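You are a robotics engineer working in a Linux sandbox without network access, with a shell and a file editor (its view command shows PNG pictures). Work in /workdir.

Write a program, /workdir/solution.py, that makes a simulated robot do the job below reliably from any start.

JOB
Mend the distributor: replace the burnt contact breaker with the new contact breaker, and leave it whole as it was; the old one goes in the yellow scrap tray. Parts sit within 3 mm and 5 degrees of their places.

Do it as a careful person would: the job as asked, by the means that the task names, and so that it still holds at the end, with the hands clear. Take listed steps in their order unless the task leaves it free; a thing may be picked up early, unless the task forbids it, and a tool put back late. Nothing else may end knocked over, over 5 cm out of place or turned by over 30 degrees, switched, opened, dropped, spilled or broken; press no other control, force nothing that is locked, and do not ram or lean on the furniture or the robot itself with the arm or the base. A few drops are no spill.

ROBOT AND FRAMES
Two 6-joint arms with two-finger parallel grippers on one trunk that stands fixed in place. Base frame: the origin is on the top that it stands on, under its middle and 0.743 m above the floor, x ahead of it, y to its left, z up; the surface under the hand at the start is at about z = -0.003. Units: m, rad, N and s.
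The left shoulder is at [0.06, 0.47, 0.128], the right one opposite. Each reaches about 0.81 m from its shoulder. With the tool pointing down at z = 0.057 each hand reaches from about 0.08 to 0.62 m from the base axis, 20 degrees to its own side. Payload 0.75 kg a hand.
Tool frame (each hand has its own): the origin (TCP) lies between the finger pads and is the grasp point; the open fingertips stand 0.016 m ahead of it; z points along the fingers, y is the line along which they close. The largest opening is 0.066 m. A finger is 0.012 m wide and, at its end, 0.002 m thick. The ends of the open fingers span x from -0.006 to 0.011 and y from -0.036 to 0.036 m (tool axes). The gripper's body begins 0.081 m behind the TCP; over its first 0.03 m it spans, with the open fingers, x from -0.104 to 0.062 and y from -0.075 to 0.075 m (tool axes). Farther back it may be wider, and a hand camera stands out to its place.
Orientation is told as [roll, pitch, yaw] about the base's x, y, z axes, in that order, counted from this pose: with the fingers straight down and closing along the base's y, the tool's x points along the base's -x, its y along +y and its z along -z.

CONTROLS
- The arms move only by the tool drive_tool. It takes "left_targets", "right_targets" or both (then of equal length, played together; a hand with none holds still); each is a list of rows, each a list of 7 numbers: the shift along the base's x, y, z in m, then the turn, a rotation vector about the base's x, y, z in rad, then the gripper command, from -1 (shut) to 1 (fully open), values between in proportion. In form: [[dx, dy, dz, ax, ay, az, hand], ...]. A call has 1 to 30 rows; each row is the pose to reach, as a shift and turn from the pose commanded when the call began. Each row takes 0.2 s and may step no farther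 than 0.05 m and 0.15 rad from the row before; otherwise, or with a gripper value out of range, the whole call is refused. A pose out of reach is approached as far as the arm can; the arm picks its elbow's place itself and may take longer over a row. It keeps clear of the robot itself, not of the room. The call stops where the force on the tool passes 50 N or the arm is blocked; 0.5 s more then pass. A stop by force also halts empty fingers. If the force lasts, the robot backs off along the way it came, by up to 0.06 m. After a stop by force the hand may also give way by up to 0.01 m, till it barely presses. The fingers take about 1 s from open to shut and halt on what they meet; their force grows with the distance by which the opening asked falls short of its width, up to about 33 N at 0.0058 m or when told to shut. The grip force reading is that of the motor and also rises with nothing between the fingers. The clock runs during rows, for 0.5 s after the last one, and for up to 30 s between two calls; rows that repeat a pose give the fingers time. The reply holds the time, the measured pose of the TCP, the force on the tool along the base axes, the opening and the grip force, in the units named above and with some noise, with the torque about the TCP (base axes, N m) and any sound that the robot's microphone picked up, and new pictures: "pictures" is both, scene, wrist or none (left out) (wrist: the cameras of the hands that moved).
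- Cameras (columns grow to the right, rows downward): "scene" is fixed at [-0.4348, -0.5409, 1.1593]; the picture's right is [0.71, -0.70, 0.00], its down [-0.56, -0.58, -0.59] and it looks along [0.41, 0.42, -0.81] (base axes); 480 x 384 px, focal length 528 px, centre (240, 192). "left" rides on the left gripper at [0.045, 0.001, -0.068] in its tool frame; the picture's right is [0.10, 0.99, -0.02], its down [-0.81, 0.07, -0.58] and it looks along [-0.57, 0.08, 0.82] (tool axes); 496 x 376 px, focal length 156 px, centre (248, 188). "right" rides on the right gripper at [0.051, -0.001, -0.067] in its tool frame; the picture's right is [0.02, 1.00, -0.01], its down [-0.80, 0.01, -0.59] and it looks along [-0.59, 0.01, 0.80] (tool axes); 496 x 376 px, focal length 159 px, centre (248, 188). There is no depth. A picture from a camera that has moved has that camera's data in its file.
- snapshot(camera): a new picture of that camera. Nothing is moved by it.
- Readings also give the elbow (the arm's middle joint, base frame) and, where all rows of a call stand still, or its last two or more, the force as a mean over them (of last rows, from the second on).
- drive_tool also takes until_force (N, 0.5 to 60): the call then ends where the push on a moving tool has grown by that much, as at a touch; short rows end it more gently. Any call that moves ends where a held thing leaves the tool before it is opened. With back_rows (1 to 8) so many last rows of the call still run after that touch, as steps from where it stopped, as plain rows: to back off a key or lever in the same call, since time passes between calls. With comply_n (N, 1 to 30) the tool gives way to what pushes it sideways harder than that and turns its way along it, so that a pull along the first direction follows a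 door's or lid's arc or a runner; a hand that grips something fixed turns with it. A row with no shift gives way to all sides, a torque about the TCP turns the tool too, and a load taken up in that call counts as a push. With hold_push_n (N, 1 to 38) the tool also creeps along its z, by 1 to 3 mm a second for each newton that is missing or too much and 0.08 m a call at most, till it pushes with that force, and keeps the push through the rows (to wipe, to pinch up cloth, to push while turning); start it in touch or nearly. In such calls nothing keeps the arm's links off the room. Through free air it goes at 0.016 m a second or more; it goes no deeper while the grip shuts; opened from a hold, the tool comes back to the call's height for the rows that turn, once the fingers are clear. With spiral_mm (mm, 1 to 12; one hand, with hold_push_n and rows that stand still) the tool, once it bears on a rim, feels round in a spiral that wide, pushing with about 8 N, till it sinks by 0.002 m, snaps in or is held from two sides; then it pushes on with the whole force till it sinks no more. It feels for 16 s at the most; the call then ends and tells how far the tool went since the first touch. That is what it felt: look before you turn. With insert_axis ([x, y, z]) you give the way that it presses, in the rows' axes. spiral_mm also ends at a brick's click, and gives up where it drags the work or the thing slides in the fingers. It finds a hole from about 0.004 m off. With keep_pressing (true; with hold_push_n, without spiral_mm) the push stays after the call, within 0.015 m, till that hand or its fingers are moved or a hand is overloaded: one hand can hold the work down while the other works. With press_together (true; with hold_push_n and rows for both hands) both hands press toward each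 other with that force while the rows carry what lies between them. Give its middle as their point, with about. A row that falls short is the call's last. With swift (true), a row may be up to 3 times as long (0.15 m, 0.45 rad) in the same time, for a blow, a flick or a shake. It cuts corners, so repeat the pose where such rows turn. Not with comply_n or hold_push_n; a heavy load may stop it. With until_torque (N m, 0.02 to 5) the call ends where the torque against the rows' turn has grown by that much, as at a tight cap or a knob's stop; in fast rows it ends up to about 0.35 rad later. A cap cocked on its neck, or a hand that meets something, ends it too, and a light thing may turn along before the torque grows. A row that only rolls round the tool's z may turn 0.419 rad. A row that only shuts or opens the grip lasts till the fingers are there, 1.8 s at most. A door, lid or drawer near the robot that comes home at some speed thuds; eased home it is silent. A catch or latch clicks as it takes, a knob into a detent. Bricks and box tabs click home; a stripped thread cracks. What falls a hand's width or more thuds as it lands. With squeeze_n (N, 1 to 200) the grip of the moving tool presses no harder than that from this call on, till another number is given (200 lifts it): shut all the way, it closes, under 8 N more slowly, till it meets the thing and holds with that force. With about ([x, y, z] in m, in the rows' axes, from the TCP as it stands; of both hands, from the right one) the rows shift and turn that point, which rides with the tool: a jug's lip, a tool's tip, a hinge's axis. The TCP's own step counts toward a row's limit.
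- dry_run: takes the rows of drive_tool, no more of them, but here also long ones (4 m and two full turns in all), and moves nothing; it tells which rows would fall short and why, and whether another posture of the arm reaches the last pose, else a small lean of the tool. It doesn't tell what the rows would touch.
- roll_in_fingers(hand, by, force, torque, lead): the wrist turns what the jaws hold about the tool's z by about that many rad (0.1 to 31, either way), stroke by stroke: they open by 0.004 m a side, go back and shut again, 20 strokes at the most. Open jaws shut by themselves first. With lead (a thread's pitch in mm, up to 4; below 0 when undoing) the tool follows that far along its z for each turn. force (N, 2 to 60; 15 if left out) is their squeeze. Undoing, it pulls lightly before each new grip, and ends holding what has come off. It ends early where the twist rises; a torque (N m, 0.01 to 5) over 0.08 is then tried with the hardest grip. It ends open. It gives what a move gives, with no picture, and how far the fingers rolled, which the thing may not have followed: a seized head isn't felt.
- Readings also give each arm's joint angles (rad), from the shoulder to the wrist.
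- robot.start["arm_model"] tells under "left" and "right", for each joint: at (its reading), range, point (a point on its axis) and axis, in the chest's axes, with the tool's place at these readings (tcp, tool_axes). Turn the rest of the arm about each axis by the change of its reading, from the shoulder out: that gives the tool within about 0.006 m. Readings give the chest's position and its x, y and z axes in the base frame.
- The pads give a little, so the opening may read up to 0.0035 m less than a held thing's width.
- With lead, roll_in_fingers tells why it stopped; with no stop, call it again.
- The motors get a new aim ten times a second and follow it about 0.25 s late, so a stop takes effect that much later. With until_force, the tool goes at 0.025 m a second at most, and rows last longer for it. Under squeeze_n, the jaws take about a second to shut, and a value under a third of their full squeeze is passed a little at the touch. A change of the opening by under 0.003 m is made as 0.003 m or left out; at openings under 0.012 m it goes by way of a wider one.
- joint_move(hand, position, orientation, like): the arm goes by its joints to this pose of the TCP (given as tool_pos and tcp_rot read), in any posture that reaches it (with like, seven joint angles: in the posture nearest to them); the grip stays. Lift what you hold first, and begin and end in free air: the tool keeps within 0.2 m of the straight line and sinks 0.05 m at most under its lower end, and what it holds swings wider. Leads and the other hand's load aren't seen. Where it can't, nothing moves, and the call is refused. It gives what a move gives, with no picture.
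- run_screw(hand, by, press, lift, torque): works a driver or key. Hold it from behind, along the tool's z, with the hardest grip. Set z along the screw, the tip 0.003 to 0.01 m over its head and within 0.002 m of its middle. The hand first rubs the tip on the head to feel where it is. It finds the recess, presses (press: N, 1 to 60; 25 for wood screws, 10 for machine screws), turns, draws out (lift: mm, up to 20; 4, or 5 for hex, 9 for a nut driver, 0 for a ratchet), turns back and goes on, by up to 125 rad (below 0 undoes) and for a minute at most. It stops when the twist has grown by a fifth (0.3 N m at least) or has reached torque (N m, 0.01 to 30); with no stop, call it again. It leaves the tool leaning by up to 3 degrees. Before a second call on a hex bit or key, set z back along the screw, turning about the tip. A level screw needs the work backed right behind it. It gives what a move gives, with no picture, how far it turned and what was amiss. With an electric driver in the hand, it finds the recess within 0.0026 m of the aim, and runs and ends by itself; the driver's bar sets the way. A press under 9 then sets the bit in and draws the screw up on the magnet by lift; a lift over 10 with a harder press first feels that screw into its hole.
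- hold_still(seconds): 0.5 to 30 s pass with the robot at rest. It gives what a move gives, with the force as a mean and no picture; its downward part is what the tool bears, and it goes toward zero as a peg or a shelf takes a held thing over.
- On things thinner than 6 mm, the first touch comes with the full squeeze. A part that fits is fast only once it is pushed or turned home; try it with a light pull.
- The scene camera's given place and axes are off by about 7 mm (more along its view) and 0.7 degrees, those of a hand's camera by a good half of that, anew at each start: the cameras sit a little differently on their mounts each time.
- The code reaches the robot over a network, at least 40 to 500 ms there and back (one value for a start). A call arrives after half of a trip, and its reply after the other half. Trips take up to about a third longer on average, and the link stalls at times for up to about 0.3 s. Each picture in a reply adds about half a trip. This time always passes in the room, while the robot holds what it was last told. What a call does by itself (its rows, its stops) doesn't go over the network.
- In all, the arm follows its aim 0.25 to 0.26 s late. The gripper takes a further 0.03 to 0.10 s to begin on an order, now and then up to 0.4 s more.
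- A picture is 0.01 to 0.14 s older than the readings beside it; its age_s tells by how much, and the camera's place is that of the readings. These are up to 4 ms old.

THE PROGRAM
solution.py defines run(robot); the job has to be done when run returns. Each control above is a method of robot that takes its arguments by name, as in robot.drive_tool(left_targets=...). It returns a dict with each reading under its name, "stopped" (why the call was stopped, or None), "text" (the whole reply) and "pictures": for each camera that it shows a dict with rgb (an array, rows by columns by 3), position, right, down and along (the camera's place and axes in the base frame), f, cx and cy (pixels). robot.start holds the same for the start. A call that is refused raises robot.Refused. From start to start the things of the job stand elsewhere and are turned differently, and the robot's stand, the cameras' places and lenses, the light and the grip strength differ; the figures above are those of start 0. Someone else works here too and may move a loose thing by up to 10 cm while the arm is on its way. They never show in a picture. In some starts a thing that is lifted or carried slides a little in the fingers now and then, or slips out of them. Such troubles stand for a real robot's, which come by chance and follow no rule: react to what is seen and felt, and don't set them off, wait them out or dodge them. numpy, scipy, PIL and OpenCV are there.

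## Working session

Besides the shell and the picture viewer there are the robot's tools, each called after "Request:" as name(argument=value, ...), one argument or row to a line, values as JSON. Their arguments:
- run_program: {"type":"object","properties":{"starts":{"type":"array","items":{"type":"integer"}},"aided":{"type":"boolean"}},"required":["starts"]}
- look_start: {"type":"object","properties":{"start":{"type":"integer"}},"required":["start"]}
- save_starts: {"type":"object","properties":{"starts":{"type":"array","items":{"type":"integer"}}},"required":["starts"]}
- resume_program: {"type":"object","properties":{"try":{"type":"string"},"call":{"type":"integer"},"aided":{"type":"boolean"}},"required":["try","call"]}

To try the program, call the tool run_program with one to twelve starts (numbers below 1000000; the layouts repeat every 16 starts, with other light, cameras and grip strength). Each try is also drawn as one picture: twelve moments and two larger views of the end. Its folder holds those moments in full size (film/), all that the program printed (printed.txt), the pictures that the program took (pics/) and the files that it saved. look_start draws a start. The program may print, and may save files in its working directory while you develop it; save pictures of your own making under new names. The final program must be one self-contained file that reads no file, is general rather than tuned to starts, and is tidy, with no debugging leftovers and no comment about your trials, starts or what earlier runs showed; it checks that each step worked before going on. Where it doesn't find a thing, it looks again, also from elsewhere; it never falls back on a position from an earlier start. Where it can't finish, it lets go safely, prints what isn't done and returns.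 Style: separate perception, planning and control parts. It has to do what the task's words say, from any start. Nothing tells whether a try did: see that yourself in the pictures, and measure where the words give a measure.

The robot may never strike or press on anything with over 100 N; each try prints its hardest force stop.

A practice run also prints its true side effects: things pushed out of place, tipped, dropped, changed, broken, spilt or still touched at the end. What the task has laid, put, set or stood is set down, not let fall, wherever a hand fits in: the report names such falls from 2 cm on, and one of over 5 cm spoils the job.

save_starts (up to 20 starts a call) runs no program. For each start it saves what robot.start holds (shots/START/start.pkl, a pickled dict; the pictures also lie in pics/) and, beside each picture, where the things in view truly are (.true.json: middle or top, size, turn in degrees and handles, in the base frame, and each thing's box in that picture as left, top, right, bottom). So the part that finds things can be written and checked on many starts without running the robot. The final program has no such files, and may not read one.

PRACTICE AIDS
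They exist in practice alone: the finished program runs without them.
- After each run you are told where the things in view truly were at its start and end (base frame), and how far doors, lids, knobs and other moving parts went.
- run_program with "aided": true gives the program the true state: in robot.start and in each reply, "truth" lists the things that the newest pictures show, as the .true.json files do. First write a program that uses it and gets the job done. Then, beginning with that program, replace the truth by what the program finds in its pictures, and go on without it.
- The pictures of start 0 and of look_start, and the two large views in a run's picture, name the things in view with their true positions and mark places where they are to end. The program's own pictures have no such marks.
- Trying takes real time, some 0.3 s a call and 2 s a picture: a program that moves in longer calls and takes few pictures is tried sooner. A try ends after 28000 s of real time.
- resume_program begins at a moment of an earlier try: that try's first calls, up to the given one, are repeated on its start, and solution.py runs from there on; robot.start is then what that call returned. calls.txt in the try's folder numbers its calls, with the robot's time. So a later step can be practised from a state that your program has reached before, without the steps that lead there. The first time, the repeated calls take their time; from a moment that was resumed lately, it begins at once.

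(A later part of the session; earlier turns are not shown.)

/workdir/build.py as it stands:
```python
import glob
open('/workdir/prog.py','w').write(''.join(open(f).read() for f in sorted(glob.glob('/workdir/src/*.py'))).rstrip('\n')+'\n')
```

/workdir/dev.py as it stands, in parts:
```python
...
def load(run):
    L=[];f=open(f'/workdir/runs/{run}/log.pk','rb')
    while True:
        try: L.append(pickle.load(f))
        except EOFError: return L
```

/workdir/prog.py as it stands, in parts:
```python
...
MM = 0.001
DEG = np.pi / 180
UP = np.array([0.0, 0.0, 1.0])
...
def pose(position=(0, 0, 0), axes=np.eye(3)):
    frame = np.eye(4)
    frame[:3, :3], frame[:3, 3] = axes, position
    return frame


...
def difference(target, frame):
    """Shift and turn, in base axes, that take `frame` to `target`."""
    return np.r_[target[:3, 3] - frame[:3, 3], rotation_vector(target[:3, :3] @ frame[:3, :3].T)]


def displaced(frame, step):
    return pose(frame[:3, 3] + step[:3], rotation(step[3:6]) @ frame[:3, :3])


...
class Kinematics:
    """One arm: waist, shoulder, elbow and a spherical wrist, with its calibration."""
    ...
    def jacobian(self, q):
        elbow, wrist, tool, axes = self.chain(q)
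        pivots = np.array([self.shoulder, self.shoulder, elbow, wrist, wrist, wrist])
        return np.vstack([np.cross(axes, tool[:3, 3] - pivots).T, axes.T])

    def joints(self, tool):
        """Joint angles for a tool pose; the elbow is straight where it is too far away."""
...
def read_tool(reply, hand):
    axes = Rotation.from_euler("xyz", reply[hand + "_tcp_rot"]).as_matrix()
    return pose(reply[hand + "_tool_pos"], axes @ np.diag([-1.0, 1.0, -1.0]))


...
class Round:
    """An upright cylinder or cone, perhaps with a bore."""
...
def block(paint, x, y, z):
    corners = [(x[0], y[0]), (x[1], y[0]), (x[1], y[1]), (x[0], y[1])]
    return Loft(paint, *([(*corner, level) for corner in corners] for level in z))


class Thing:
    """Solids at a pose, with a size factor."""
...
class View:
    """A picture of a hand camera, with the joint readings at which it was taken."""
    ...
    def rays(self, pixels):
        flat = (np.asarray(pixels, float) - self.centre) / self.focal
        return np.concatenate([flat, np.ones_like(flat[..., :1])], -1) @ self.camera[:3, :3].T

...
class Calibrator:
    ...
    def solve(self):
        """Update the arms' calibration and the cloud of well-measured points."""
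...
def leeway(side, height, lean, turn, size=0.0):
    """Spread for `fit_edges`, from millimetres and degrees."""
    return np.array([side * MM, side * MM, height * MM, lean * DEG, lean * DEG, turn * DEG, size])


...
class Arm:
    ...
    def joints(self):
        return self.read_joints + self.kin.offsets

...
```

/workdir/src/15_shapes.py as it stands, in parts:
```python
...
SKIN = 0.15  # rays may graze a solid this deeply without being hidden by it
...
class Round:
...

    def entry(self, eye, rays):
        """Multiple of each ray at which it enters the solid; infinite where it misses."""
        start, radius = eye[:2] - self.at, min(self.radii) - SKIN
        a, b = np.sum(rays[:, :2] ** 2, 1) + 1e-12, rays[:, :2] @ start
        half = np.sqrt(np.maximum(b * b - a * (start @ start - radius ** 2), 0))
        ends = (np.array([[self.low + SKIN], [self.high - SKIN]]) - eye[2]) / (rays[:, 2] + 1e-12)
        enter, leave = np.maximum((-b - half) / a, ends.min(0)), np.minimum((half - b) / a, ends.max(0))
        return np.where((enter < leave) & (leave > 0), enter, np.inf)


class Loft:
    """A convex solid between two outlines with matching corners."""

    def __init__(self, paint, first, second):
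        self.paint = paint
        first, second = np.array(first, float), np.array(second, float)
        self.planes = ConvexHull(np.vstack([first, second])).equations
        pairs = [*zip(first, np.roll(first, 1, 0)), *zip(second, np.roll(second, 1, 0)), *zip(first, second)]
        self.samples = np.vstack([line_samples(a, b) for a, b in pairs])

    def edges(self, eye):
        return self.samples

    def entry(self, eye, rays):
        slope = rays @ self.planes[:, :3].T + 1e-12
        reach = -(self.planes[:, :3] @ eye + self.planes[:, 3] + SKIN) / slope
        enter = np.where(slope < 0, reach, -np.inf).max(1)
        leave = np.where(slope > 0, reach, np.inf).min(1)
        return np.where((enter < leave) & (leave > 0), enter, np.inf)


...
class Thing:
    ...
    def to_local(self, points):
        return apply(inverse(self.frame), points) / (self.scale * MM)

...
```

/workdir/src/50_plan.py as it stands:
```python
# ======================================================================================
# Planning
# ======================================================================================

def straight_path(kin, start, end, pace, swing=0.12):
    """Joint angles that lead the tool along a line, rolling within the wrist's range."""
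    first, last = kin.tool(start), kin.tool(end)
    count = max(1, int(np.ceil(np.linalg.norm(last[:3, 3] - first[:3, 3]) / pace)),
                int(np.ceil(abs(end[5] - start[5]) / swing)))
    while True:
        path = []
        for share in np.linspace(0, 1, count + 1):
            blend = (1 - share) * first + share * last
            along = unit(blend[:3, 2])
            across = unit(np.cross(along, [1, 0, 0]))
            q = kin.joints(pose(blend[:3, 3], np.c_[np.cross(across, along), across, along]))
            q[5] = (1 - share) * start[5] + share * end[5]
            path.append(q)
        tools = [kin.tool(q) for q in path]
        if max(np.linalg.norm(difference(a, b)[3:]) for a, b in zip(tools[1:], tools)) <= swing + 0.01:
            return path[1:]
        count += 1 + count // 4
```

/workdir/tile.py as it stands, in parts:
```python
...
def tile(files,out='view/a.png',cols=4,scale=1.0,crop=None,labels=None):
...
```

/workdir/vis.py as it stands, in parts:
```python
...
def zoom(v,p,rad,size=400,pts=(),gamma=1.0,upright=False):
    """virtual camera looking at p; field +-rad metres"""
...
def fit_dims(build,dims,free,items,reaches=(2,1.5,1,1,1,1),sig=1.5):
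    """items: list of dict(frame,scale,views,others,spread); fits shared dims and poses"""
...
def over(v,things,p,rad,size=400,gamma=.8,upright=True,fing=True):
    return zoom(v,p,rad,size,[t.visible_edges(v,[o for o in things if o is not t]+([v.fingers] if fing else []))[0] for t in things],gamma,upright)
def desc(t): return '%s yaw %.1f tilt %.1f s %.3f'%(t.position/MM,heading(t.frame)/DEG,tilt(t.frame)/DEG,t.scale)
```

```bash
cd /workdir && cat dev.py ex.py vis.py tile.py plot.py
```

```text
"""dev only: records replies, keeps printing out of the tool reply"""
import sys, pickle, traceback, time, numpy as np
class Rec:
    def __init__(s,robot):
        s.r=robot; s.start=robot.start; s.Refused=robot.Refused; s.n=0; s.f=open('log.pk','wb'); s.truth={}; s.t=0; s._rec('start',{},robot.start)
    def _rec(s,name,k,d):
        pickle.dump((s.n,name,k,d),s.f); s.f.flush(); s.t=d.get('time_s',s.t)
        for t in d.get('truth',[]) or []: s.truth[t['name']]=t
        ex=[l for l in d.get('text','').split('\n') if not l.startswith(('left_','right_','chest','time_s')) and 'joints allow' not in l and l.strip()]
        if ex and name not in('snapshot',): print(f'   #{s.n} t={s.t} {name}:',' | '.join(ex)[:260])
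    def __getattr__(s,name):
        def call(**k):
            d=getattr(s.r,name)(**k); s.n+=1; s._rec(name,k,d); return d
        return call
def wrap_run(fn):
    def run(robot):
        so=sys.stdout; sys.stdout=open('out.txt','w',buffering=1); t=time.time()
        np.set_printoptions(precision=2,suppress=True,floatmode='fixed',linewidth=220)
        try: res=fn(Rec(robot))
        except Exception: res=traceback.format_exc()[-600:]; print(traceback.format_exc())
        sys.stdout=so; print(res,'real %.0f s'%(time.time()-t))
    return run
def load(run):
    L=[];f=open(f'/workdir/runs/{run}/log.pk','rb')
    while True:
        try: L.append(pickle.load(f))
        except EOFError: return L
from prog import *
from dev import *
def survey(robot):
    A=Arm(robot,'left'); B=Arm(robot,'right'); cal=Calibrator([A.kin,B.kin])
    c=np.array(robot.truth['distributor cap']['centre']); top=robot.truth['distributor cap']['foot_top_z'][1]
    for a in (A,B): a.move(pointing_down([.22,a.side*.40,.31],0))
    for a in (B,A):
        s=a.side
        for x,y,z,yaw,lx,ly in [(.2,.3,.31,-.6,0,-.3),(.16,.2,.31,.4,-.3,0),(.2,.1,.31,0,-.2,.25),(.14,.08,.28,-.8,-.4,-.2),(.12,.14,.26,-1.6,0,0),(.15,.12,.25,-2.5,-.2,.1),(.14,.05,.24,-1.2,-.2,0),(.13,.04,.24,0,-.15,-.3),(.13,.1,.24,1,.1,0),(.08,.2,.24,0,0,0),(.06,.24,.14,-.6,-.4,-.3),(.04,.24,.09,-1.2,0,0),(.1,.24,.08,-1.9,-.2,.1),(.1,.24,.2,-1,.3,-.2),(.1,.28,.3,-.5,0,0)]:
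            T=pointing_down([x,y*s,z],yaw*s,[lx*s,ly,0])
            if a.kin.margin(T)<.03: print('skip',x,y,z,a.kin.joints(T)); continue
            a.move(T); a.play([a.command]); cal.add(a.look())
        a.move(pointing_down([.2,a.side*.40,.31],0))
    cal.solve()
    for a in (A,B): k=a.kin; print(k.errors[:6]/DEG,k.errors[6:9]/MM,k.errors[9:]/DEG)
    return A,B,cal
def grip(a,w,**k):
    a.aimed_opening=w; a.play([a.command],**k); print('grip',w,a.opening,a.reply[a.hand+'_finger_force'])
def orbit(a,p,h,yaws=(-2.4,-1.6,-.8,0,.8,1.3),back=0.):
    V=[]
    for y in yaws:
        a.move(pointing_down(np.array([p[0],p[1],h])-back*np.array([np.cos(y),np.sin(y),0]),y)); a.play([a.command]); V.append(a.look())
    return V
def save(name,robot,arms,**k):
    for a in arms: a.robot=None
    pickle.dump((arms,k),open(name+'.pkl','wb'))
    for a in arms: a.robot=robot
    print('SAVED',name,'at call',robot.n)
def restore(path,robot):
    arms,k=pickle.load(open('/workdir/runs/'+path+'.pkl','rb'))
    for a in arms: a.robot=robot
    return arms,k
def show(robot):
    for n,t in robot.truth.items():
        if 'leaflet' not in n and 'tray' not in n and t.get('centre',[1])[0]<.4: print('  T',t)
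def pull(a,dz,step=.003):
    T=a.kin.tool(a.command-a.lag+a.kin.offsets); T0=a.tool
    for i in range(1,int(abs(dz)/step)+1):
        a.move(shifted(T,UP*step*i*np.sign(dz))); print('pull',i*step*1000,difference(a.tool,T0)*1000,a.force,a.opening,(a.command-a.lag-a.read_joints)*1000)
def which(robot,run,name):
    import glob
    for d in glob.glob(f'/workdir/runs/{run}_*'):
        try: arms,k=restore(d.split('/')[-1]+'/'+name,robot)
        except FileNotFoundError: continue
        if abs(arms[0].kin.nominal_mount[:3,3]-Kinematics.mount_of(robot)).max()<.0006: return arms,k
from prog import *
import pickle
from tile import tile
np.set_printoptions(precision=2,suppress=True,floatmode='fixed',linewidth=200)
def circle(r,z,c=(0,0),n=60,a0=0,a1=2*np.pi):
    a=np.linspace(a0,a1,n); return np.c_[c[0]+r*np.cos(a),c[1]+r*np.sin(a),np.full(n,z)]
def zoom(v,p,rad,size=400,pts=(),gamma=1.0,upright=False):
    """virtual camera looking at p; field +-rad metres"""
    p=np.array(p,float); z=unit(p-v.eye); x=unit(np.cross(z,UP)) if upright else unit(np.cross(v.camera[:3,1],z)); y=np.cross(z,x); D=np.linalg.norm(p-v.eye)
    g=(np.arange(size)-(size-1)/2)/(size/2)*rad
    W=p+g[None,:,None]*x+g[:,None,None]*y; uv=v.project(W).astype(np.float32)
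    im=cv2.remap(v.rgb,uv[...,0],uv[...,1],cv2.INTER_CUBIC)
    if gamma!=1: im=(255*(im/255)**gamma).astype(np.uint8)
    cols=[(0,255,0),(0,255,255),(255,0,255),(255,255,0)]
    for k,P in enumerate(pts):
        if len(P)==0: continue
        d=np.atleast_2d(P)-v.eye; s=D/(d@z)
        for a,b in zip((d@x)*s,(d@y)*s):
            cv2.circle(im,(int(16*(a/rad*size/2+(size-1)/2)),int(16*(b/rad*size/2+(size-1)/2))),8,cols[k%4],-1,cv2.LINE_AA,4)
    return im
def fit_dims(build,dims,free,items,reaches=(2,1.5,1,1,1,1),sig=1.5):
    """items: list of dict(frame,scale,views,others,spread); fits shared dims and poses"""
    import prog
    dims=dict(dims); d0=dict(dims); nf=len(free)
    for reach in reaches:
        n=nf+7*len(items); H=np.zeros((n,n)); g=np.zeros(n); F=E=0
        H[:nf,:nf]=np.eye(nf)/sig**2; g[:nf]=[(d0[k]-dims[k])/sig**2 for k in free]
        S=build(**dims); SD=[build(**{**dims,k:dims[k]+1e-6}) for k in free]
        for i,it in enumerate(items):
            th=Thing(S,it['frame'],it['scale']); idx=np.r_[np.arange(nf),nf+7*i+np.arange(7)]
            H[idx[nf:],idx[nf:]]+=np.maximum(it['spread'],1e-7)**-2.
            for v in it['views']:
                eye=th.to_local(v.eye); sm=np.vstack([s.edges(eye) for s in S]); P=th.to_world(sm[:,:3]); D=sm[:,3:]@th.frame[:3,:3].T
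                ok=v.contains(P)
                for o in (th,*it.get('others',()),*([v.fingers] if it.get('fing',1) else [])): ok&=o.entries(v.eye,P).min(0)>1
                if not ok.any(): continue
                px,nr,ln=edge_normals(v,P[ok],D[ok]); off,tr=nearest_edges(v,px,nr,reach); bs=edge_sensitivity(v,P[ok],nr); lv=P[ok]-th.position
                cols=[]
                for s2 in SD:
                    m=np.vstack([s.edges(eye) for s in s2])
                    cols.append(np.sum((th.to_world(m[:,:3])-P)[ok]*bs,1)/1e-6 if len(m)==len(sm) else np.zeros(ok.sum()))
                J=np.c_[np.array(cols).T.reshape(ok.sum(),nf),bs,np.cross(lv,bs),np.sum(lv*bs,1)]; W=J.T*tr*ln/reach**2
                H[np.ix_(idx,idx)]+=W@J; g[idx]+=W@off; F+=tr@ln; E+=ln.sum()
        st=np.linalg.solve(H,g)
        for j,k in enumerate(free): dims[k]+=st[j]
        for i,it in enumerate(items):
            s=st[nf+7*i:nf+7*i+7]; it['frame']=displaced(it['frame'],s); it['scale']*=np.exp(s[6])
    print('found %.2f'%(F/E),{k:round(float(dims[k]),2) for k in dims})
    return dims
def over(v,things,p,rad,size=400,gamma=.8,upright=True,fing=True):
    return zoom(v,p,rad,size,[t.visible_edges(v,[o for o in things if o is not t]+([v.fingers] if fing else []))[0] for t in things],gamma,upright)
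def desc(t): return '%s yaw %.1f tilt %.1f s %.3f'%(t.position/MM,heading(t.frame)/DEG,tilt(t.frame)/DEG,t.scale)
import sys
from PIL import Image, ImageDraw
def tile(files,out='view/a.png',cols=4,scale=1.0,crop=None,labels=None):
    ims=[Image.open(f).convert('RGB') if isinstance(f,str) else Image.fromarray(f) for f in files]
    if crop: ims=[i.crop(crop) for i in ims]
    w=int(max(i.width for i in ims)*scale); h=int(max(i.height for i in ims)*scale)
    cols=min(cols,len(ims))
    W=Image.new('RGB',(w*cols,h*((len(ims)+cols-1)//cols)))
    for k,i in enumerate(ims):
        i=i.resize((int(i.width*scale),int(i.height*scale)),Image.BICUBIC)
        t=labels[k] if labels else (files[k].split('/')[-1] if isinstance(files[k],str) else str(k))
        ImageDraw.Draw(i).text((2,2),t,fill=(0,255,0))
        W.paste(i,((k%cols)*w,(k//cols)*h))
    W.save(out)
if __name__=='__main__':
    import argparse
    a=argparse.ArgumentParser(); a.add_argument('files',nargs='+'); a.add_argument('-o',default='view/a.png'); a.add_argument('-c',type=int,default=4); a.add_argument('-s',type=float,default=1); a.add_argument('--crop')
    a=a.parse_args(); tile(a.files,a.o,a.c,a.s,tuple(map(int,a.crop.split(','))) if a.crop else None)
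import numpy as np, cv2
COL=[(200,0,0),(0,150,0),(0,0,220),(200,120,0),(160,0,160),(0,160,160),(0,0,0)]
def panel(series,title='',w=320,h=260,lines=True):
    im=np.full((h,w,3),255,np.uint8)
    X=np.concatenate([np.asarray(s[0],float) for s in series]);Y=np.concatenate([np.asarray(s[1],float) for s in series])
    x0,x1,y0,y1=X.min(),X.max()+1e-9,Y.min(),Y.max()+1e-9
    f=lambda x,y:(int(35+(x-x0)/(x1-x0)*(w-45)),int(h-20-(y-y0)/(y1-y0)*(h-40)))
    if y0<0<y1: cv2.line(im,f(x0,0),f(x1,0),(200,200,200))
    if x0<0<x1: cv2.line(im,f(0,y0),f(0,y1),(200,200,200))
    for k,(x,y) in enumerate(series):
        P=[f(a,b) for a,b in zip(x,y)]
        for i,p in enumerate(P):
            cv2.circle(im,p,2,COL[k%7],-1)
            if i and lines: cv2.line(im,P[i-1],p,COL[k%7])
    for t,p in ((title,(60,12)),('%.3g'%y1,(0,24)),('%.3g'%y0,(0,h-22)),('%.3g'%x0,(30,h-5)),('%.3g'%x1,(w-45,h-5))): cv2.putText(im,t,p,0,0.4,(0,0,0))
    return im
def sheet(ps,cols,out='view/a.png'):
    ps=list(ps)+[np.full_like(ps[0],255)]*((-len(ps))%cols)
    cv2.imwrite(out,np.vstack([np.hstack(ps[i:i+cols]) for i in range(0,len(ps),cols)])[:,:,::-1])
```

View /workdir/start0/pics/000_scene.png

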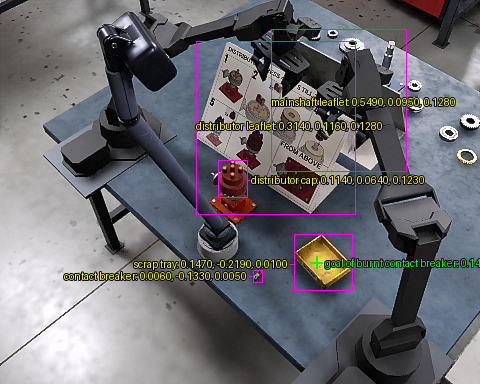

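```bash
cd /workdir && cat > t7.py <<'E'
from vis import *
arms,k=pickle.load(open('runs/009_start6/s2.pkl','rb'))
V=k['V3']; c=k['cap']
print(len(V), desc(c))
tile([zoom(v,c.position+UP*.005,.05,400,gamma=.7,upright=True) for v in V[:12]],cols=4)
tile([v.rgb for v in V[4:10]],out='view/b.png',cols=3)
E
python t7.py
```

```text
14 [143.49  58.88  97.16] yaw -89.9 tilt 0.0 s 1.118
```

View /workdir/view/a.png

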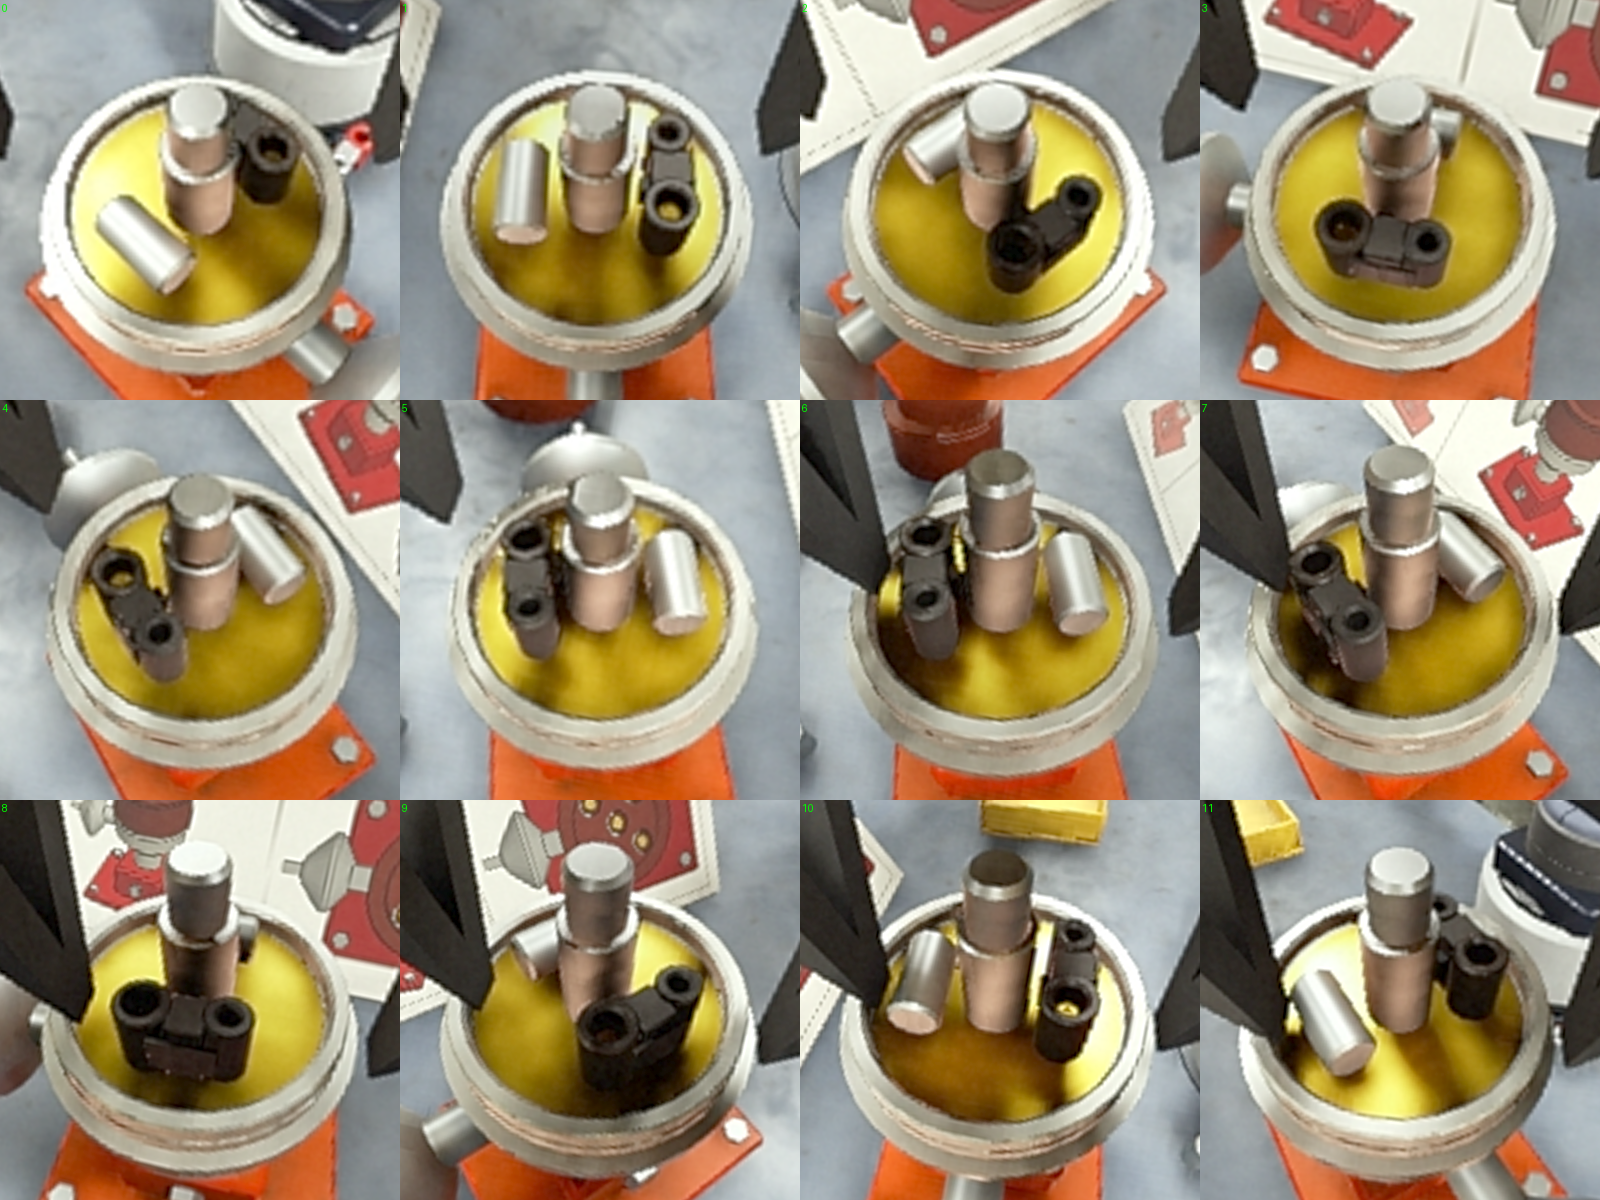

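View /workdir/view/b.png

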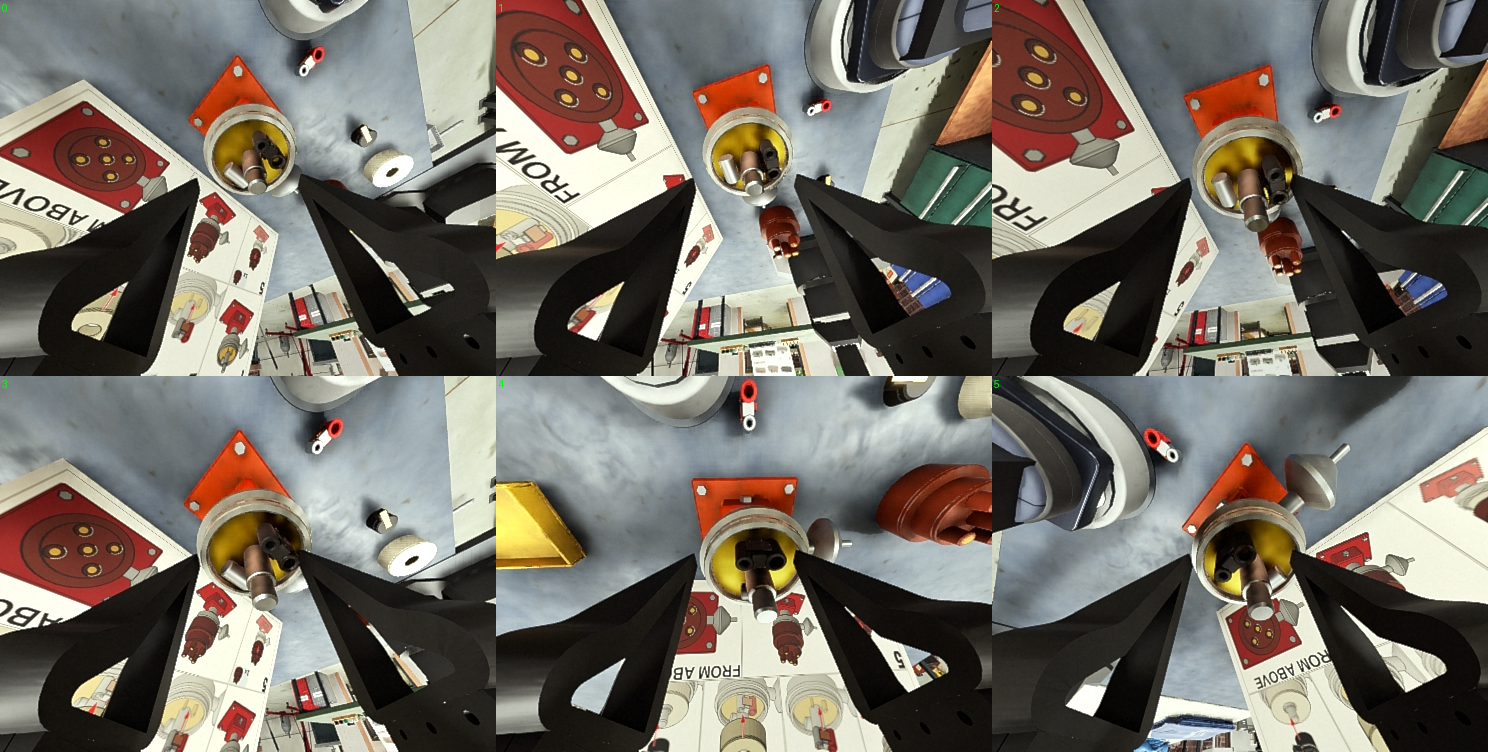

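```bash
cd /workdir && cat t6.py; ls runs runs/009_start6; sed -n 1,3p runs/009_start6/calls.txt | cut -c1-200; sed -n 236,275p runs/009_start6/calls.txt | cut -c1-160; grep -n "#" runs/009_start6/out.txt | cut -c1-330
```

```text
import re,numpy as np
src=open('prog.py').read().replace('12 * n:12 * n + 12','NP * n:NP * n + NP').replace('12 * len(','NP * len(').replace('np.eye(12)','np.eye(NP)').replace('kinematics), 12)','kinematics), NP)').replace('np.zeros(12)','np.zeros(NP)').replace('self.jitter = jitter','self.cost=np.sum(np.log1p((np.minimum(miss,3)/.5)**2))*.25/.09, np.sum((jitter/self.JITTER)**2)')
NP=22
exec(src)
import pickle
np.set_printoptions(precision=2,suppress=True,floatmode='fixed',linewidth=200)
def camera(self,q,e=None):
    e=self.errors if e is None else e
    q=q+e[:6]; G=self.jacobian(q)[2]; q=q+np.r_[0,G[1]*e[17],G[2]*e[18],0,G[4]*e[19],0]
    l=self.lengths; self.lengths=l+np.r_[e[15],e[16],0]; T=self.tool(q); self.lengths=l
    T=pose(self.shoulder,rotation([e[20],e[21],0]))@pose(-self.shoulder)@T
    return shifted(T,e[12:15])@displaced(self.nominal_mount,e[6:12])
Kinematics.camera=camera
P=Calibrator.PRIOR
for s in (0,6,13,17):
    L=pickle.load(open(f'runs/005_start{s}/log.pkl','rb')); t=[t for t in L[0]['truth'] if t['name']=='distributor cap'][0]
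    K={h:Kinematics(L[0],h) for h in('left','right')}; cal=Calibrator(K.values())
    for d in L[1:]:
        for h in K:
            if h in d.get('pictures',{}): cal.add(View(K[h],d['pictures'][h],.066))
    for name,ex in (('none',[0]*10),('base',[.003]*3+[0]*7),('len',[0]*3+[.002]*2+[0]*5),('sag',[0]*5+[.03]*3+[0]*2),('tilt',[0]*8+[.01]*2)):
        cal.PRIOR=np.r_[P,np.array(ex)+1e-7]
        for k in K.values(): k.errors[12:]=0
        for v in cal.views: v.locate()
        cal.solve()
        V=[v for v in cal.views if v.eye[2]>.25 and v.contains(np.array([t['centre']]))[0]]
        p0=np.r_[t['centre'][:2],t['foot_top_z'][0]]
        c,f=fit_edges(Thing(CAP,pose(p0,rot_z(t['yaw']*DEG)),t['size'][0]/.075),V,leeway(5,5,2,5,.03),reaches=(8,6,5,4,3,2,1.5,1,1,1))
        print(s,name,np.array(cal.cost),(c.position-p0)/MM,'tilt',c.frame[:2,2]/DEG,'s %.3f f %.3f'%(c.scale*.075/t['size'][0],f),[k.errors[12:][np.array(ex)>0]*1000 for k in K.values()])
runs:
002_start0
004_start0
004_start13
004_start6
005_start0
005_start13
005_start17
005_start6
006_start0
006_start6
007_start6
008_start13
008_start6
009_start6

runs/009_start6:
calls.txt
film
film.png
log.pk
out.txt
pics
printed.txt
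s2.pkl
solution.py
1 2.6 s drive_tool
2 5.3 s drive_tool
3 7.2 s drive_tool
236 281.5 s snapshot
237 283.1 s drive_tool
238 285.9 s drive_tool
239 286.7 s drive_tool
240 286.8 s snapshot
241 288.9 s drive_tool
242 289.7 s drive_tool
243 289.7 s snapshot
244 291.8 s drive_tool
245 292.5 s drive_tool
246 292.6 s snapshot
247 294.6 s drive_tool
248 295.4 s drive_tool
249 295.5 s snapshot
250 297.5 s drive_tool
251 298.3 s drive_tool
252 298.4 s snapshot
253 300.0 s drive_tool
254 300.8 s drive_tool
255 300.9 s snapshot
256 301.9 s drive_tool
257 302.7 s drive_tool
258 302.7 s snapshot
259 304.6 s drive_tool
260 305.4 s drive_tool
261 305.4 s snapshot
262 307.4 s drive_tool
263 308.2 s drive_tool
264 308.3 s snapshot
265 310.3 s drive_tool
266 311.1 s drive_tool
267 311.2 s snapshot
268 313.3 s drive_tool
269 314.1 s drive_tool
270 314.1 s snapshot
271 316.2 s drive_tool
272 317.1 s drive_tool
273 317.1 s snapshot
274 318.2 s drive_tool
275 319.0 s drive_tool
1:   #0 t=187.5 start: taken
14:   #15 t=209.6 drive_tool: heard: pop
50:   #118 t=318.2 drive_tool: stops so far: 1 | stopped in row 3 (left hand): the arm was blocked (hand on something outside); the commanded pose is now the measured one
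51:   #119 t=319.0 drive_tool: stops so far: 1
52:   #121 t=320.5 drive_tool: stops so far: 2 | stopped in row 5 (left hand): the arm was blocked (hand on something outside); the commanded pose is now the measured one
53:   #122 t=321.3 drive_tool: stops so far: 2
54:   #124 t=322.6 drive_tool: stops so far: 3, the hardest at 62 N | stopped in row 2 (left hand): the force on the tool passed its limit at 62 N (the readings are from after the stop); the commanded pose is now the measured one
```

```bash
cd /workdir && cat > t8.py <<'E'
from vis import *
from dev import load
L=load('009_start6')
for n,name,k,d in L[114:130]:
    if name=='drive_tool':
        r=np.array(k['left_targets']); print(n,len(r),r[-1][:3]*1000,np.array(d['left_tool_pos'])*1000,np.array(d['left_tcp_rot']),d['left_contact_force'])
L=load('008_start6')
for n,name,k,d in L[:6]:
    print(n,name,{a:np.round(np.array(b)[-1],3) for a,b in k.items() if 'targ' in a},d.get('left_tool_pos'),d.get('left_tcp_rot'),d.get('right_tool_pos'),d.get('right_tcp_rot'))
print(L[1][3]['text']); print(L[1][3].keys())
print([d for n,name,k,d in L if name=='snapshot'][0].keys(), [d for n,name,k,d in L if name=='snapshot'][0]['pictures']['right'].keys())
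E
python t8.py
```

```text
115 7 [0.00 0.00 0.00] [138.80  64.00 118.90] [-0.09  0.00 -2.20] [-7.2, 21.4, 10.0]
116 1 [0.00 0.00 0.00] [138.90  64.10 118.90] [-0.09  0.00 -2.21] [-6.2, 22.9, 10.0]
118 6 [0.00 0.00 0.00] [137.50  65.10 119.30] [-0.09  0.00 -2.21] [-0.5, 0.0, 5.1]
119 1 [0.00 0.00 0.00] [137.40  65.10 119.30] [-0.09  0.00 -2.21] [-1.8, -0.9, 2.9]
121 15 [  0.15 -10.66  13.25] [138.00  65.60 120.20] [-0.11 -0.01 -2.22] [-0.2, -2.2, 2.0]
122 1 [0.00 0.00 0.00] [138.00  65.60 120.20] [-0.11 -0.01 -2.22] [0.0, -1.4, 0.3]
124 2 [ 0.33 -2.16 57.57] [138.40  64.60 121.70] [-0.15  0.02 -2.21] [0.5, -4.3, 5.8]
0 start {} [0.2633, 0.1197, 0.3327] [0.014, 0.009, -0.005] [0.2704, -0.1006, 0.3322] [-0.014, 0.009, 0.003]
1 drive_tool {'left_targets': array([-0.04,  0.28, -0.02, -0.01, -0.01,  0.01,  1.00])} [0.2211, 0.4002, 0.3144] [-0.012, -0.005, -0.002] [0.2703, -0.1003, 0.3322] [-0.014, 0.009, 0.005]
2 drive_tool {'right_targets': array([-0.05, -0.30, -0.02,  0.01, -0.01, -0.00,  1.00])} [0.2207, 0.4003, 0.3142] [-0.014, -0.005, -0.002] [0.2212, -0.4003, 0.3159] [0.012, -0.005, 0.0]
3 drive_tool {'right_targets': array([-0.02,  0.10, -0.00, -0.09, -0.29,  0.59,  1.00])} [0.2207, 0.4003, 0.3142] [-0.014, -0.005, -0.002] [0.1976, -0.3036, 0.3129] [-0.16, -0.237, 0.623]
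4 drive_tool {'right_targets': array([0.00, 0.00, 0.00, 0.00, 0.00, 0.00, 1.00])} [0.2207, 0.4003, 0.3142] [-0.014, -0.005, -0.002] [0.1981, -0.3036, 0.313] [-0.164, -0.239, 0.623]
5 snapshot {} None None None None
time_s: 2.6
left_tool_pos: [0.2211, 0.4002, 0.3144]
left_tcp_rot: [-0.012, -0.005, -0.002]
left_contact_force: [2.4, -1.3, 2.2]
left_moment: [-0.04, -0.23, 0.03]
left_gripper_width: 0.0661
left_finger_force: 0.1
left_joint angles: [0.398, -0.562, 0.0, 1.791, 0.01, 1.902, 0.4]
left_elbow: [-0.0411, 0.5121, 0.4139]
right_tool_pos: [0.2703, -0.1003, 0.3322]
right_tcp_rot: [-0.014, 0.009, 0.005]
right_contact_force: [0.1, 2.0, 1.7]
right_moment: [-0.05, -0.04, -0.05]
right_gripper_width: 0.0661
right_finger_force: 0.1
right_joint angles: [1.052, 0.384, 0.0, 0.67, 0.002, 2.105, 1.049]
right_elbow: [0.143, -0.3242, 0.3842]
left joints allow a turn about the tool's z of: [3.316, -2.618]
chest position: [0.0002, -0.0, 0.128]
chest axes: [[1.0, 0.0, 0.0], [0.0, 1.0, 0.0], [0.0, 0.0, 1.0]]
dict_keys(['stopped', 'text', 'time_s', 'left_tool_pos', 'left_tcp_rot', 'left_contact_force', 'left_moment', 'left_gripper_width', 'left_finger_force', 'left_joint angles', 'left_elbow', 'right_tool_pos', 'right_tcp_rot', 'right_contact_force', 'right_moment', 'right_gripper_width', 'right_finger_force', 'right_joint angles', 'right_elbow', "left joints allow a turn about the tool's z of", 'chest position', 'chest axes', 'truth', 'pictures'])
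dict_keys(['stopped', 'text', 'taken', 'truth', 'pictures']) dict_keys(['position', 'right', 'down', 'along', 'f', 'cx', 'cy', 'age_s', 'rgb'])
```

```bash
cd /workdir && cat > t9.py <<'E'
from vis import *
arms,k=pickle.load(open('runs/009_start6/s2.pkl','rb'))
V=k['V3'][:10]; c=k['cap']; print(k['truth']['burnt contact breaker'], k['truth']['contact breaker'])
def body(r0=35.8,z0=0,r1=32.5,z1=4,r2=31,z2=6.5,rb=29,zp=3.6,rc=7.3,zc=28.4,rs=5.9,zs=43,rt=4.8,zt=44.5):
    return [Round('steel',r0,z0-6,z0),Round('steel',r1,z0,z1),Round('steel',r2,z2-.2,z2,bore=rb),Round('brass',rb,zp-.2,zp),Round('steel',rc,zp,zc),Round('steel',rs,zc,zs),Round('steel',rs,zs,zt,top_radius=rt)]
def brk(xf=-8,rf=5.2,bf=3.1,xt=9,rt=4.1,bt=2.1,h=17,y0=-3.5,y1=3.5,hb=16,yc=0):
    return [Round('red',rf,0,h,(xf,yc),bore=bf),Round('steel',rt,0,h,(xt,yc),bore=bt),block('steel',(xf+4,xt-3),(y0,y1),(0,hb))]
B=Thing(body(),c.frame,c.scale); K=Thing(brk(),c.frame@pose(np.array([0,-15,3.6])*MM*c.scale),c.scale)
tile([over(v,[B,K],c.position+UP*.015,.048,500,gamma=.6) for v in V[:6]],cols=3)
E
python t9.py
```

```text
{'name': 'burnt contact breaker', 'centre': [0.127, 0.056, 0.109], 'size': [0.029, 0.013, 0.019], 'yaw': -90.0, 'tilt': 0, 'foot_top_z': [0.1, 0.119]} {'name': 'contact breaker', 'centre': [0.045, 0.059, 0.007], 'size': [0.029, 0.013, 0.019], 'yaw': 3.0, 'tilt': 0, 'foot_top_z': [-0.002, 0.016]}
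```

View /workdir/view/a.png

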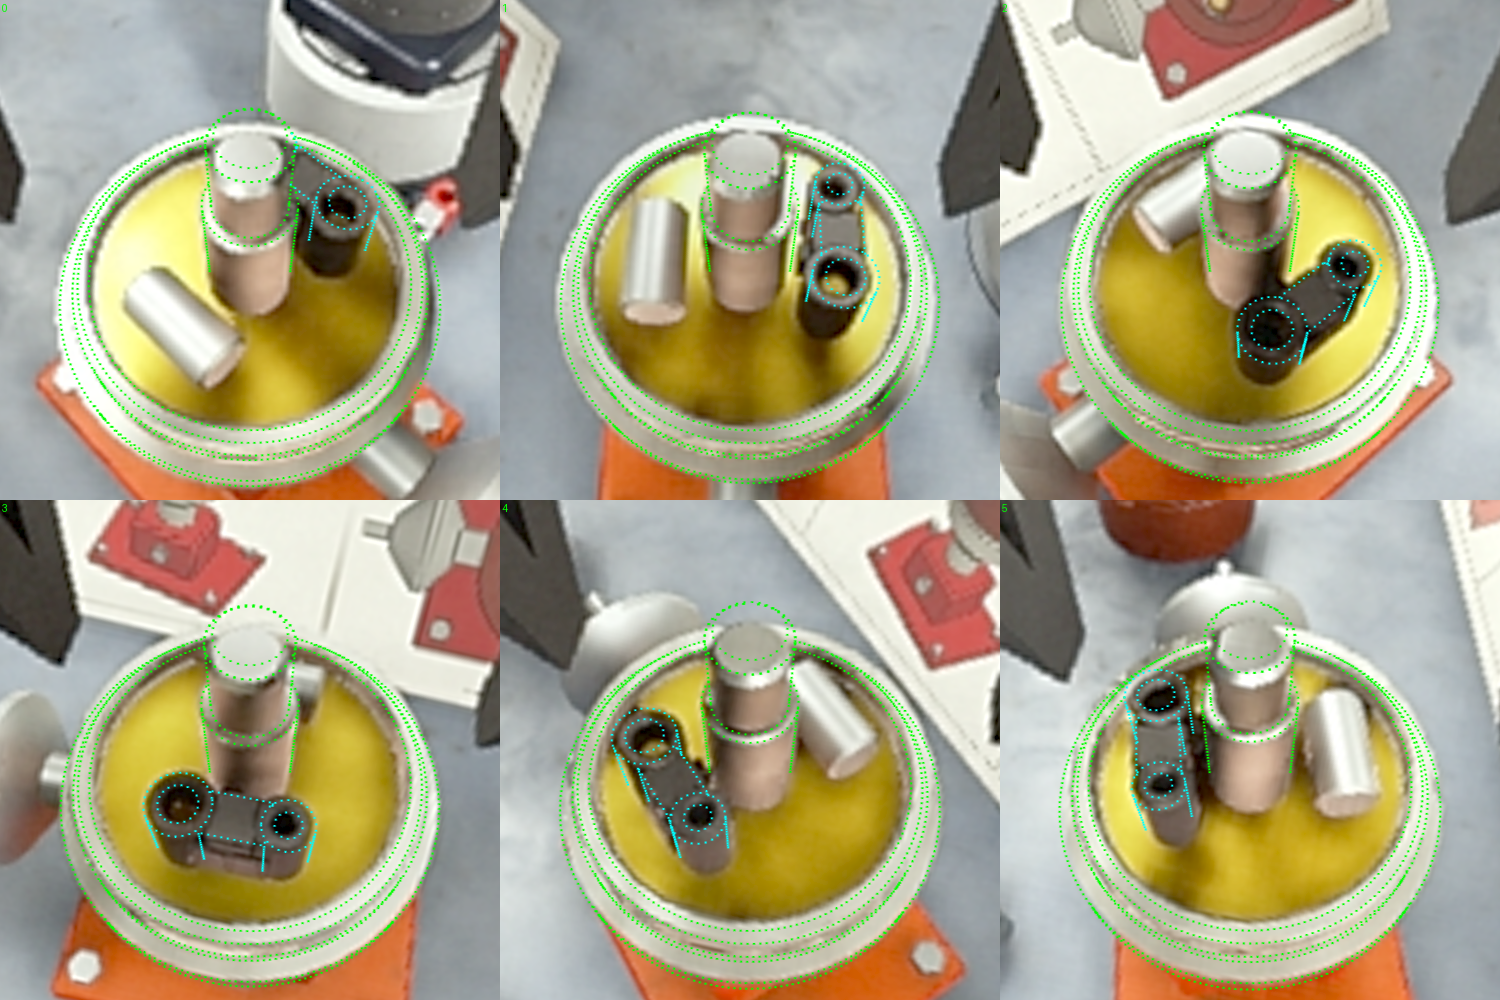

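```bash
cd /workdir && python - <<'E'
s=open('src/15_shapes.py').read()
a=s.index('    def entry(self, eye, rays):\n        """Multiple'); b=s.index('class Loft')
s=s[:a]+'''    def _crossings(self, eye, rays, radius):
        start = eye[:2] - self.at
        a, b = np.sum(rays[:, :2] ** 2, 1) + 1e-12, rays[:, :2] @ start
        half = np.sqrt(np.maximum(b * b - a * (start @ start - radius ** 2), 0))
        return (-b - half) / a, (half - b) / a

    def entry(self, eye, rays):
        """Multiple of each ray at which it enters the solid; infinite where it misses."""
        near, far = self._crossings(eye, rays, min(self.radii) - SKIN)
        ends = (np.array([[self.low + SKIN], [self.high - SKIN]]) - eye[2]) / (rays[:, 2] + 1e-12)
        enter, leave = np.maximum(near, ends.min(0)), np.minimum(far, ends.max(0))
        if self.bore:
            near, far = self._crossings(eye, rays, self.bore + SKIN)
            enter = np.where((near < enter) & (enter < far), far, enter)
        return np.where((enter < leave) & (leave > 0), enter, np.inf)


'''+s[b:]
open('src/15_shapes.py','w').write(s)
E
cat > src/60_control.py <<'E'
# ======================================================================================
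# Control
# ======================================================================================

FULL_OPENING = 0.066


class Arm:
    """Drives one arm in calibrated coordinates, and makes up for its joints' sag and friction."""

    SAG = np.array([0, 0.035, 0.024, 0.035, 0.035, 0])            # rad for a metre of lever
    FRICTION = np.array([0.003, 0.008, 0.0075, 0.0024, 0.0037, 0.0036])  # rad by which a joint trails

    def __init__(self, robot, hand):
        self.robot, self.hand = robot, hand
        self.side = 1 if hand == "left" else -1
        self.kin = Kinematics(robot.start, hand)
        self.aimed_opening = FULL_OPENING
        self._note(robot.start)
        self._start_afresh()
        self.command = self._aim(self.meant)  # the pose at which the motors are believed to aim

    def _note(self, reply):
        self.reply = reply
        self.read_joints = self.kin.joints(read_tool(reply, self.hand))
        self.opening = reply[self.hand + "_gripper_width"]
        self.force = np.array(reply[self.hand + "_contact_force"])

    def _start_afresh(self):
        self.meant = self.read_joints.copy()  # the readings that the last move was to end at
        self.drift = np.zeros(6)              # the way that each joint last moved
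        self.command = self.kin.tool(self.read_joints)

    @property
    def tool(self):
        return self.kin.tool(self.read_joints + self.kin.offsets)

    @property
    def goal(self):
        return self.kin.tool(self.meant + self.kin.offsets)

    def look(self):
        reply = self.robot.snapshot(camera=self.hand)
        return View(self.kin, reply["pictures"][self.hand], self.opening)

    def _aim(self, readings):
        """The command under which the arm goes on to these joint readings."""
        self.drift = np.clip(self.drift + (readings - self.meant) / self.FRICTION, -1, 1)
        self.meant = readings
        return self.kin.tool(readings + self.SAG * self.kin.jacobian(readings)[2] + self.FRICTION * self.drift)

    def play(self, path, **options):
        """Pass through these joint angles; false where the arm was stopped."""
        grip = float(np.clip(2 * self.aimed_opening / FULL_OPENING - 1, -1, 1))
        for first in range(0, len(path), 30):
            aims = [self._aim(q - self.kin.offsets) for q in path[first:first + 30]]
            rows = [[*map(float, difference(aim, self.command)), grip] for aim in aims]
            self._note(self.robot.drive_tool(**{self.hand + "_targets": rows}, **options))
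            self.command = aims[-1]
            if self.reply["stopped"] or "now the measured one" in self.reply["text"]:
                self._start_afresh()
                return False
        return True

    def _learn(self, gain):
        """Put a share of the last miss down to the command."""
        self.command = displaced(self.command, gain * np.clip(difference(self.tool, self.goal), -0.02, 0.02))

    def move(self, target, pace=0.03, **options):
        """Go along a straight line."""
        path = straight_path(self.kin, self.meant + self.kin.offsets, self.kin.joints(target), pace)
        return self.play(path, **options)

    def travel(self, target, pace=0.03):
        """Go through free air and come to rest within some millimetres of `target`."""
        path = straight_path(self.kin, self.meant + self.kin.offsets, self.kin.joints(target), pace)
        if not self.play(path + path[-1:]):
            return False
        self._learn(0.3)
        return True

    def rest(self, rows=1, **options):
        return self.play([self.meant + self.kin.offsets] * rows, **options)

    def settle(self, target, tolerance=0.5 * MM, tries=8):
        """Come to rest close to `target`, with every joint loaded as for a descent."""
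        goal = self.kin.joints(target)
        sink = np.linalg.solve(self.kin.jacobian(goal), np.r_[target[:3, 2], 0, 0, 0])
        run_up = np.array([0.008, 0.022, 0.010, -0.02, 0.02, 0.02])
        run_up[[2, 4]] *= np.sign(sink[[2, 4]])
        for attempt in range(tries):
            if not self.play([goal - share * run_up for share in (1, 1, 0.7, 0.4, 0.2, 0)]):
                return False
            miss = difference(target, self.tool)
            print('   settle', attempt, miss[:3] / MM, miss[3:] / DEG)
            if (np.hypot(*miss[:2]) < tolerance and abs(miss[2]) < 2 * tolerance
                    and np.linalg.norm(miss[3:]) < 0.8 * DEG):
                return True
            self._learn(1 / min(attempt + 1, 3))
        return False

E
sed -i 's/swing=0.12/swing=0.10/' src/50_plan.py
python build.py; cat >> t9.py <<'E'
import inspect
D=lambda f:{k:float(v.default) for k,v in inspect.signature(f).parameters.items()}
d=D(body); d.update(zs=39,zt=40.5,rs=5.4,rt=4.3,rc=6.7,r0=35,z0=-.5,rb=28.5,z2=6)
it=dict(frame=c.frame,scale=c.scale,views=V[:9],others=[K],spread=leeway(2,.01,.3,.01))
d=fit_dims(body,d,list(d),[it],reaches=(2,2,1.5,1.5,1,1,1,1)); B=Thing(body(**d),it['frame'],c.scale); print(desc(B))
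e=D(brk); it=dict(frame=K.frame,scale=c.scale,views=V[:9],others=[B],spread=leeway(2,.01,.01,3))
e=fit_dims(brk,e,['rf','bf','xt','rt','bt','h','y0','y1','hb'],[it]); K=Thing(brk(**e),it['frame'],c.scale); print(desc(K),B.to_local(K.position))
tile([over(v,[B,K],c.position+UP*.015,.048,500,gamma=.6) for v in V[:9]],cols=3)
E
python t9.py
```

```text
{'name': 'burnt contact breaker', 'centre': [0.127, 0.056, 0.109], 'size': [0.029, 0.013, 0.019], 'yaw': -90.0, 'tilt': 0, 'foot_top_z': [0.1, 0.119]} {'name': 'contact breaker', 'centre': [0.045, 0.059, 0.007], 'size': [0.029, 0.013, 0.019], 'yaw': 3.0, 'tilt': 0, 'foot_top_z': [-0.002, 0.016]}
found 0.41 {'r0': 35.8, 'z0': -0.25, 'r1': 32.49, 'z1': 2.82, 'r2': 31.4, 'z2': 6.97, 'rb': 28.59, 'zp': 3.36, 'rc': 7.34, 'zc': 28.18, 'rs': 5.47, 'zs': 39.11, 'rt': 4.51, 'zt': 40.47}
[144.00  59.05  97.16] yaw -89.9 tilt 0.5 s 1.118
found 0.37 {'xf': -8.0, 'rf': 5.31, 'bf': 3.68, 'xt': 7.92, 'rt': 4.41, 'bt': 2.28, 'h': 16.31, 'y0': -4.63, 'y1': 3.51, 'hb': 15.91, 'yc': 0.0}
[127.55  58.52 101.19] yaw -90.4 tilt 0.0 s 1.118 [  0.46 -14.69   3.71]
```

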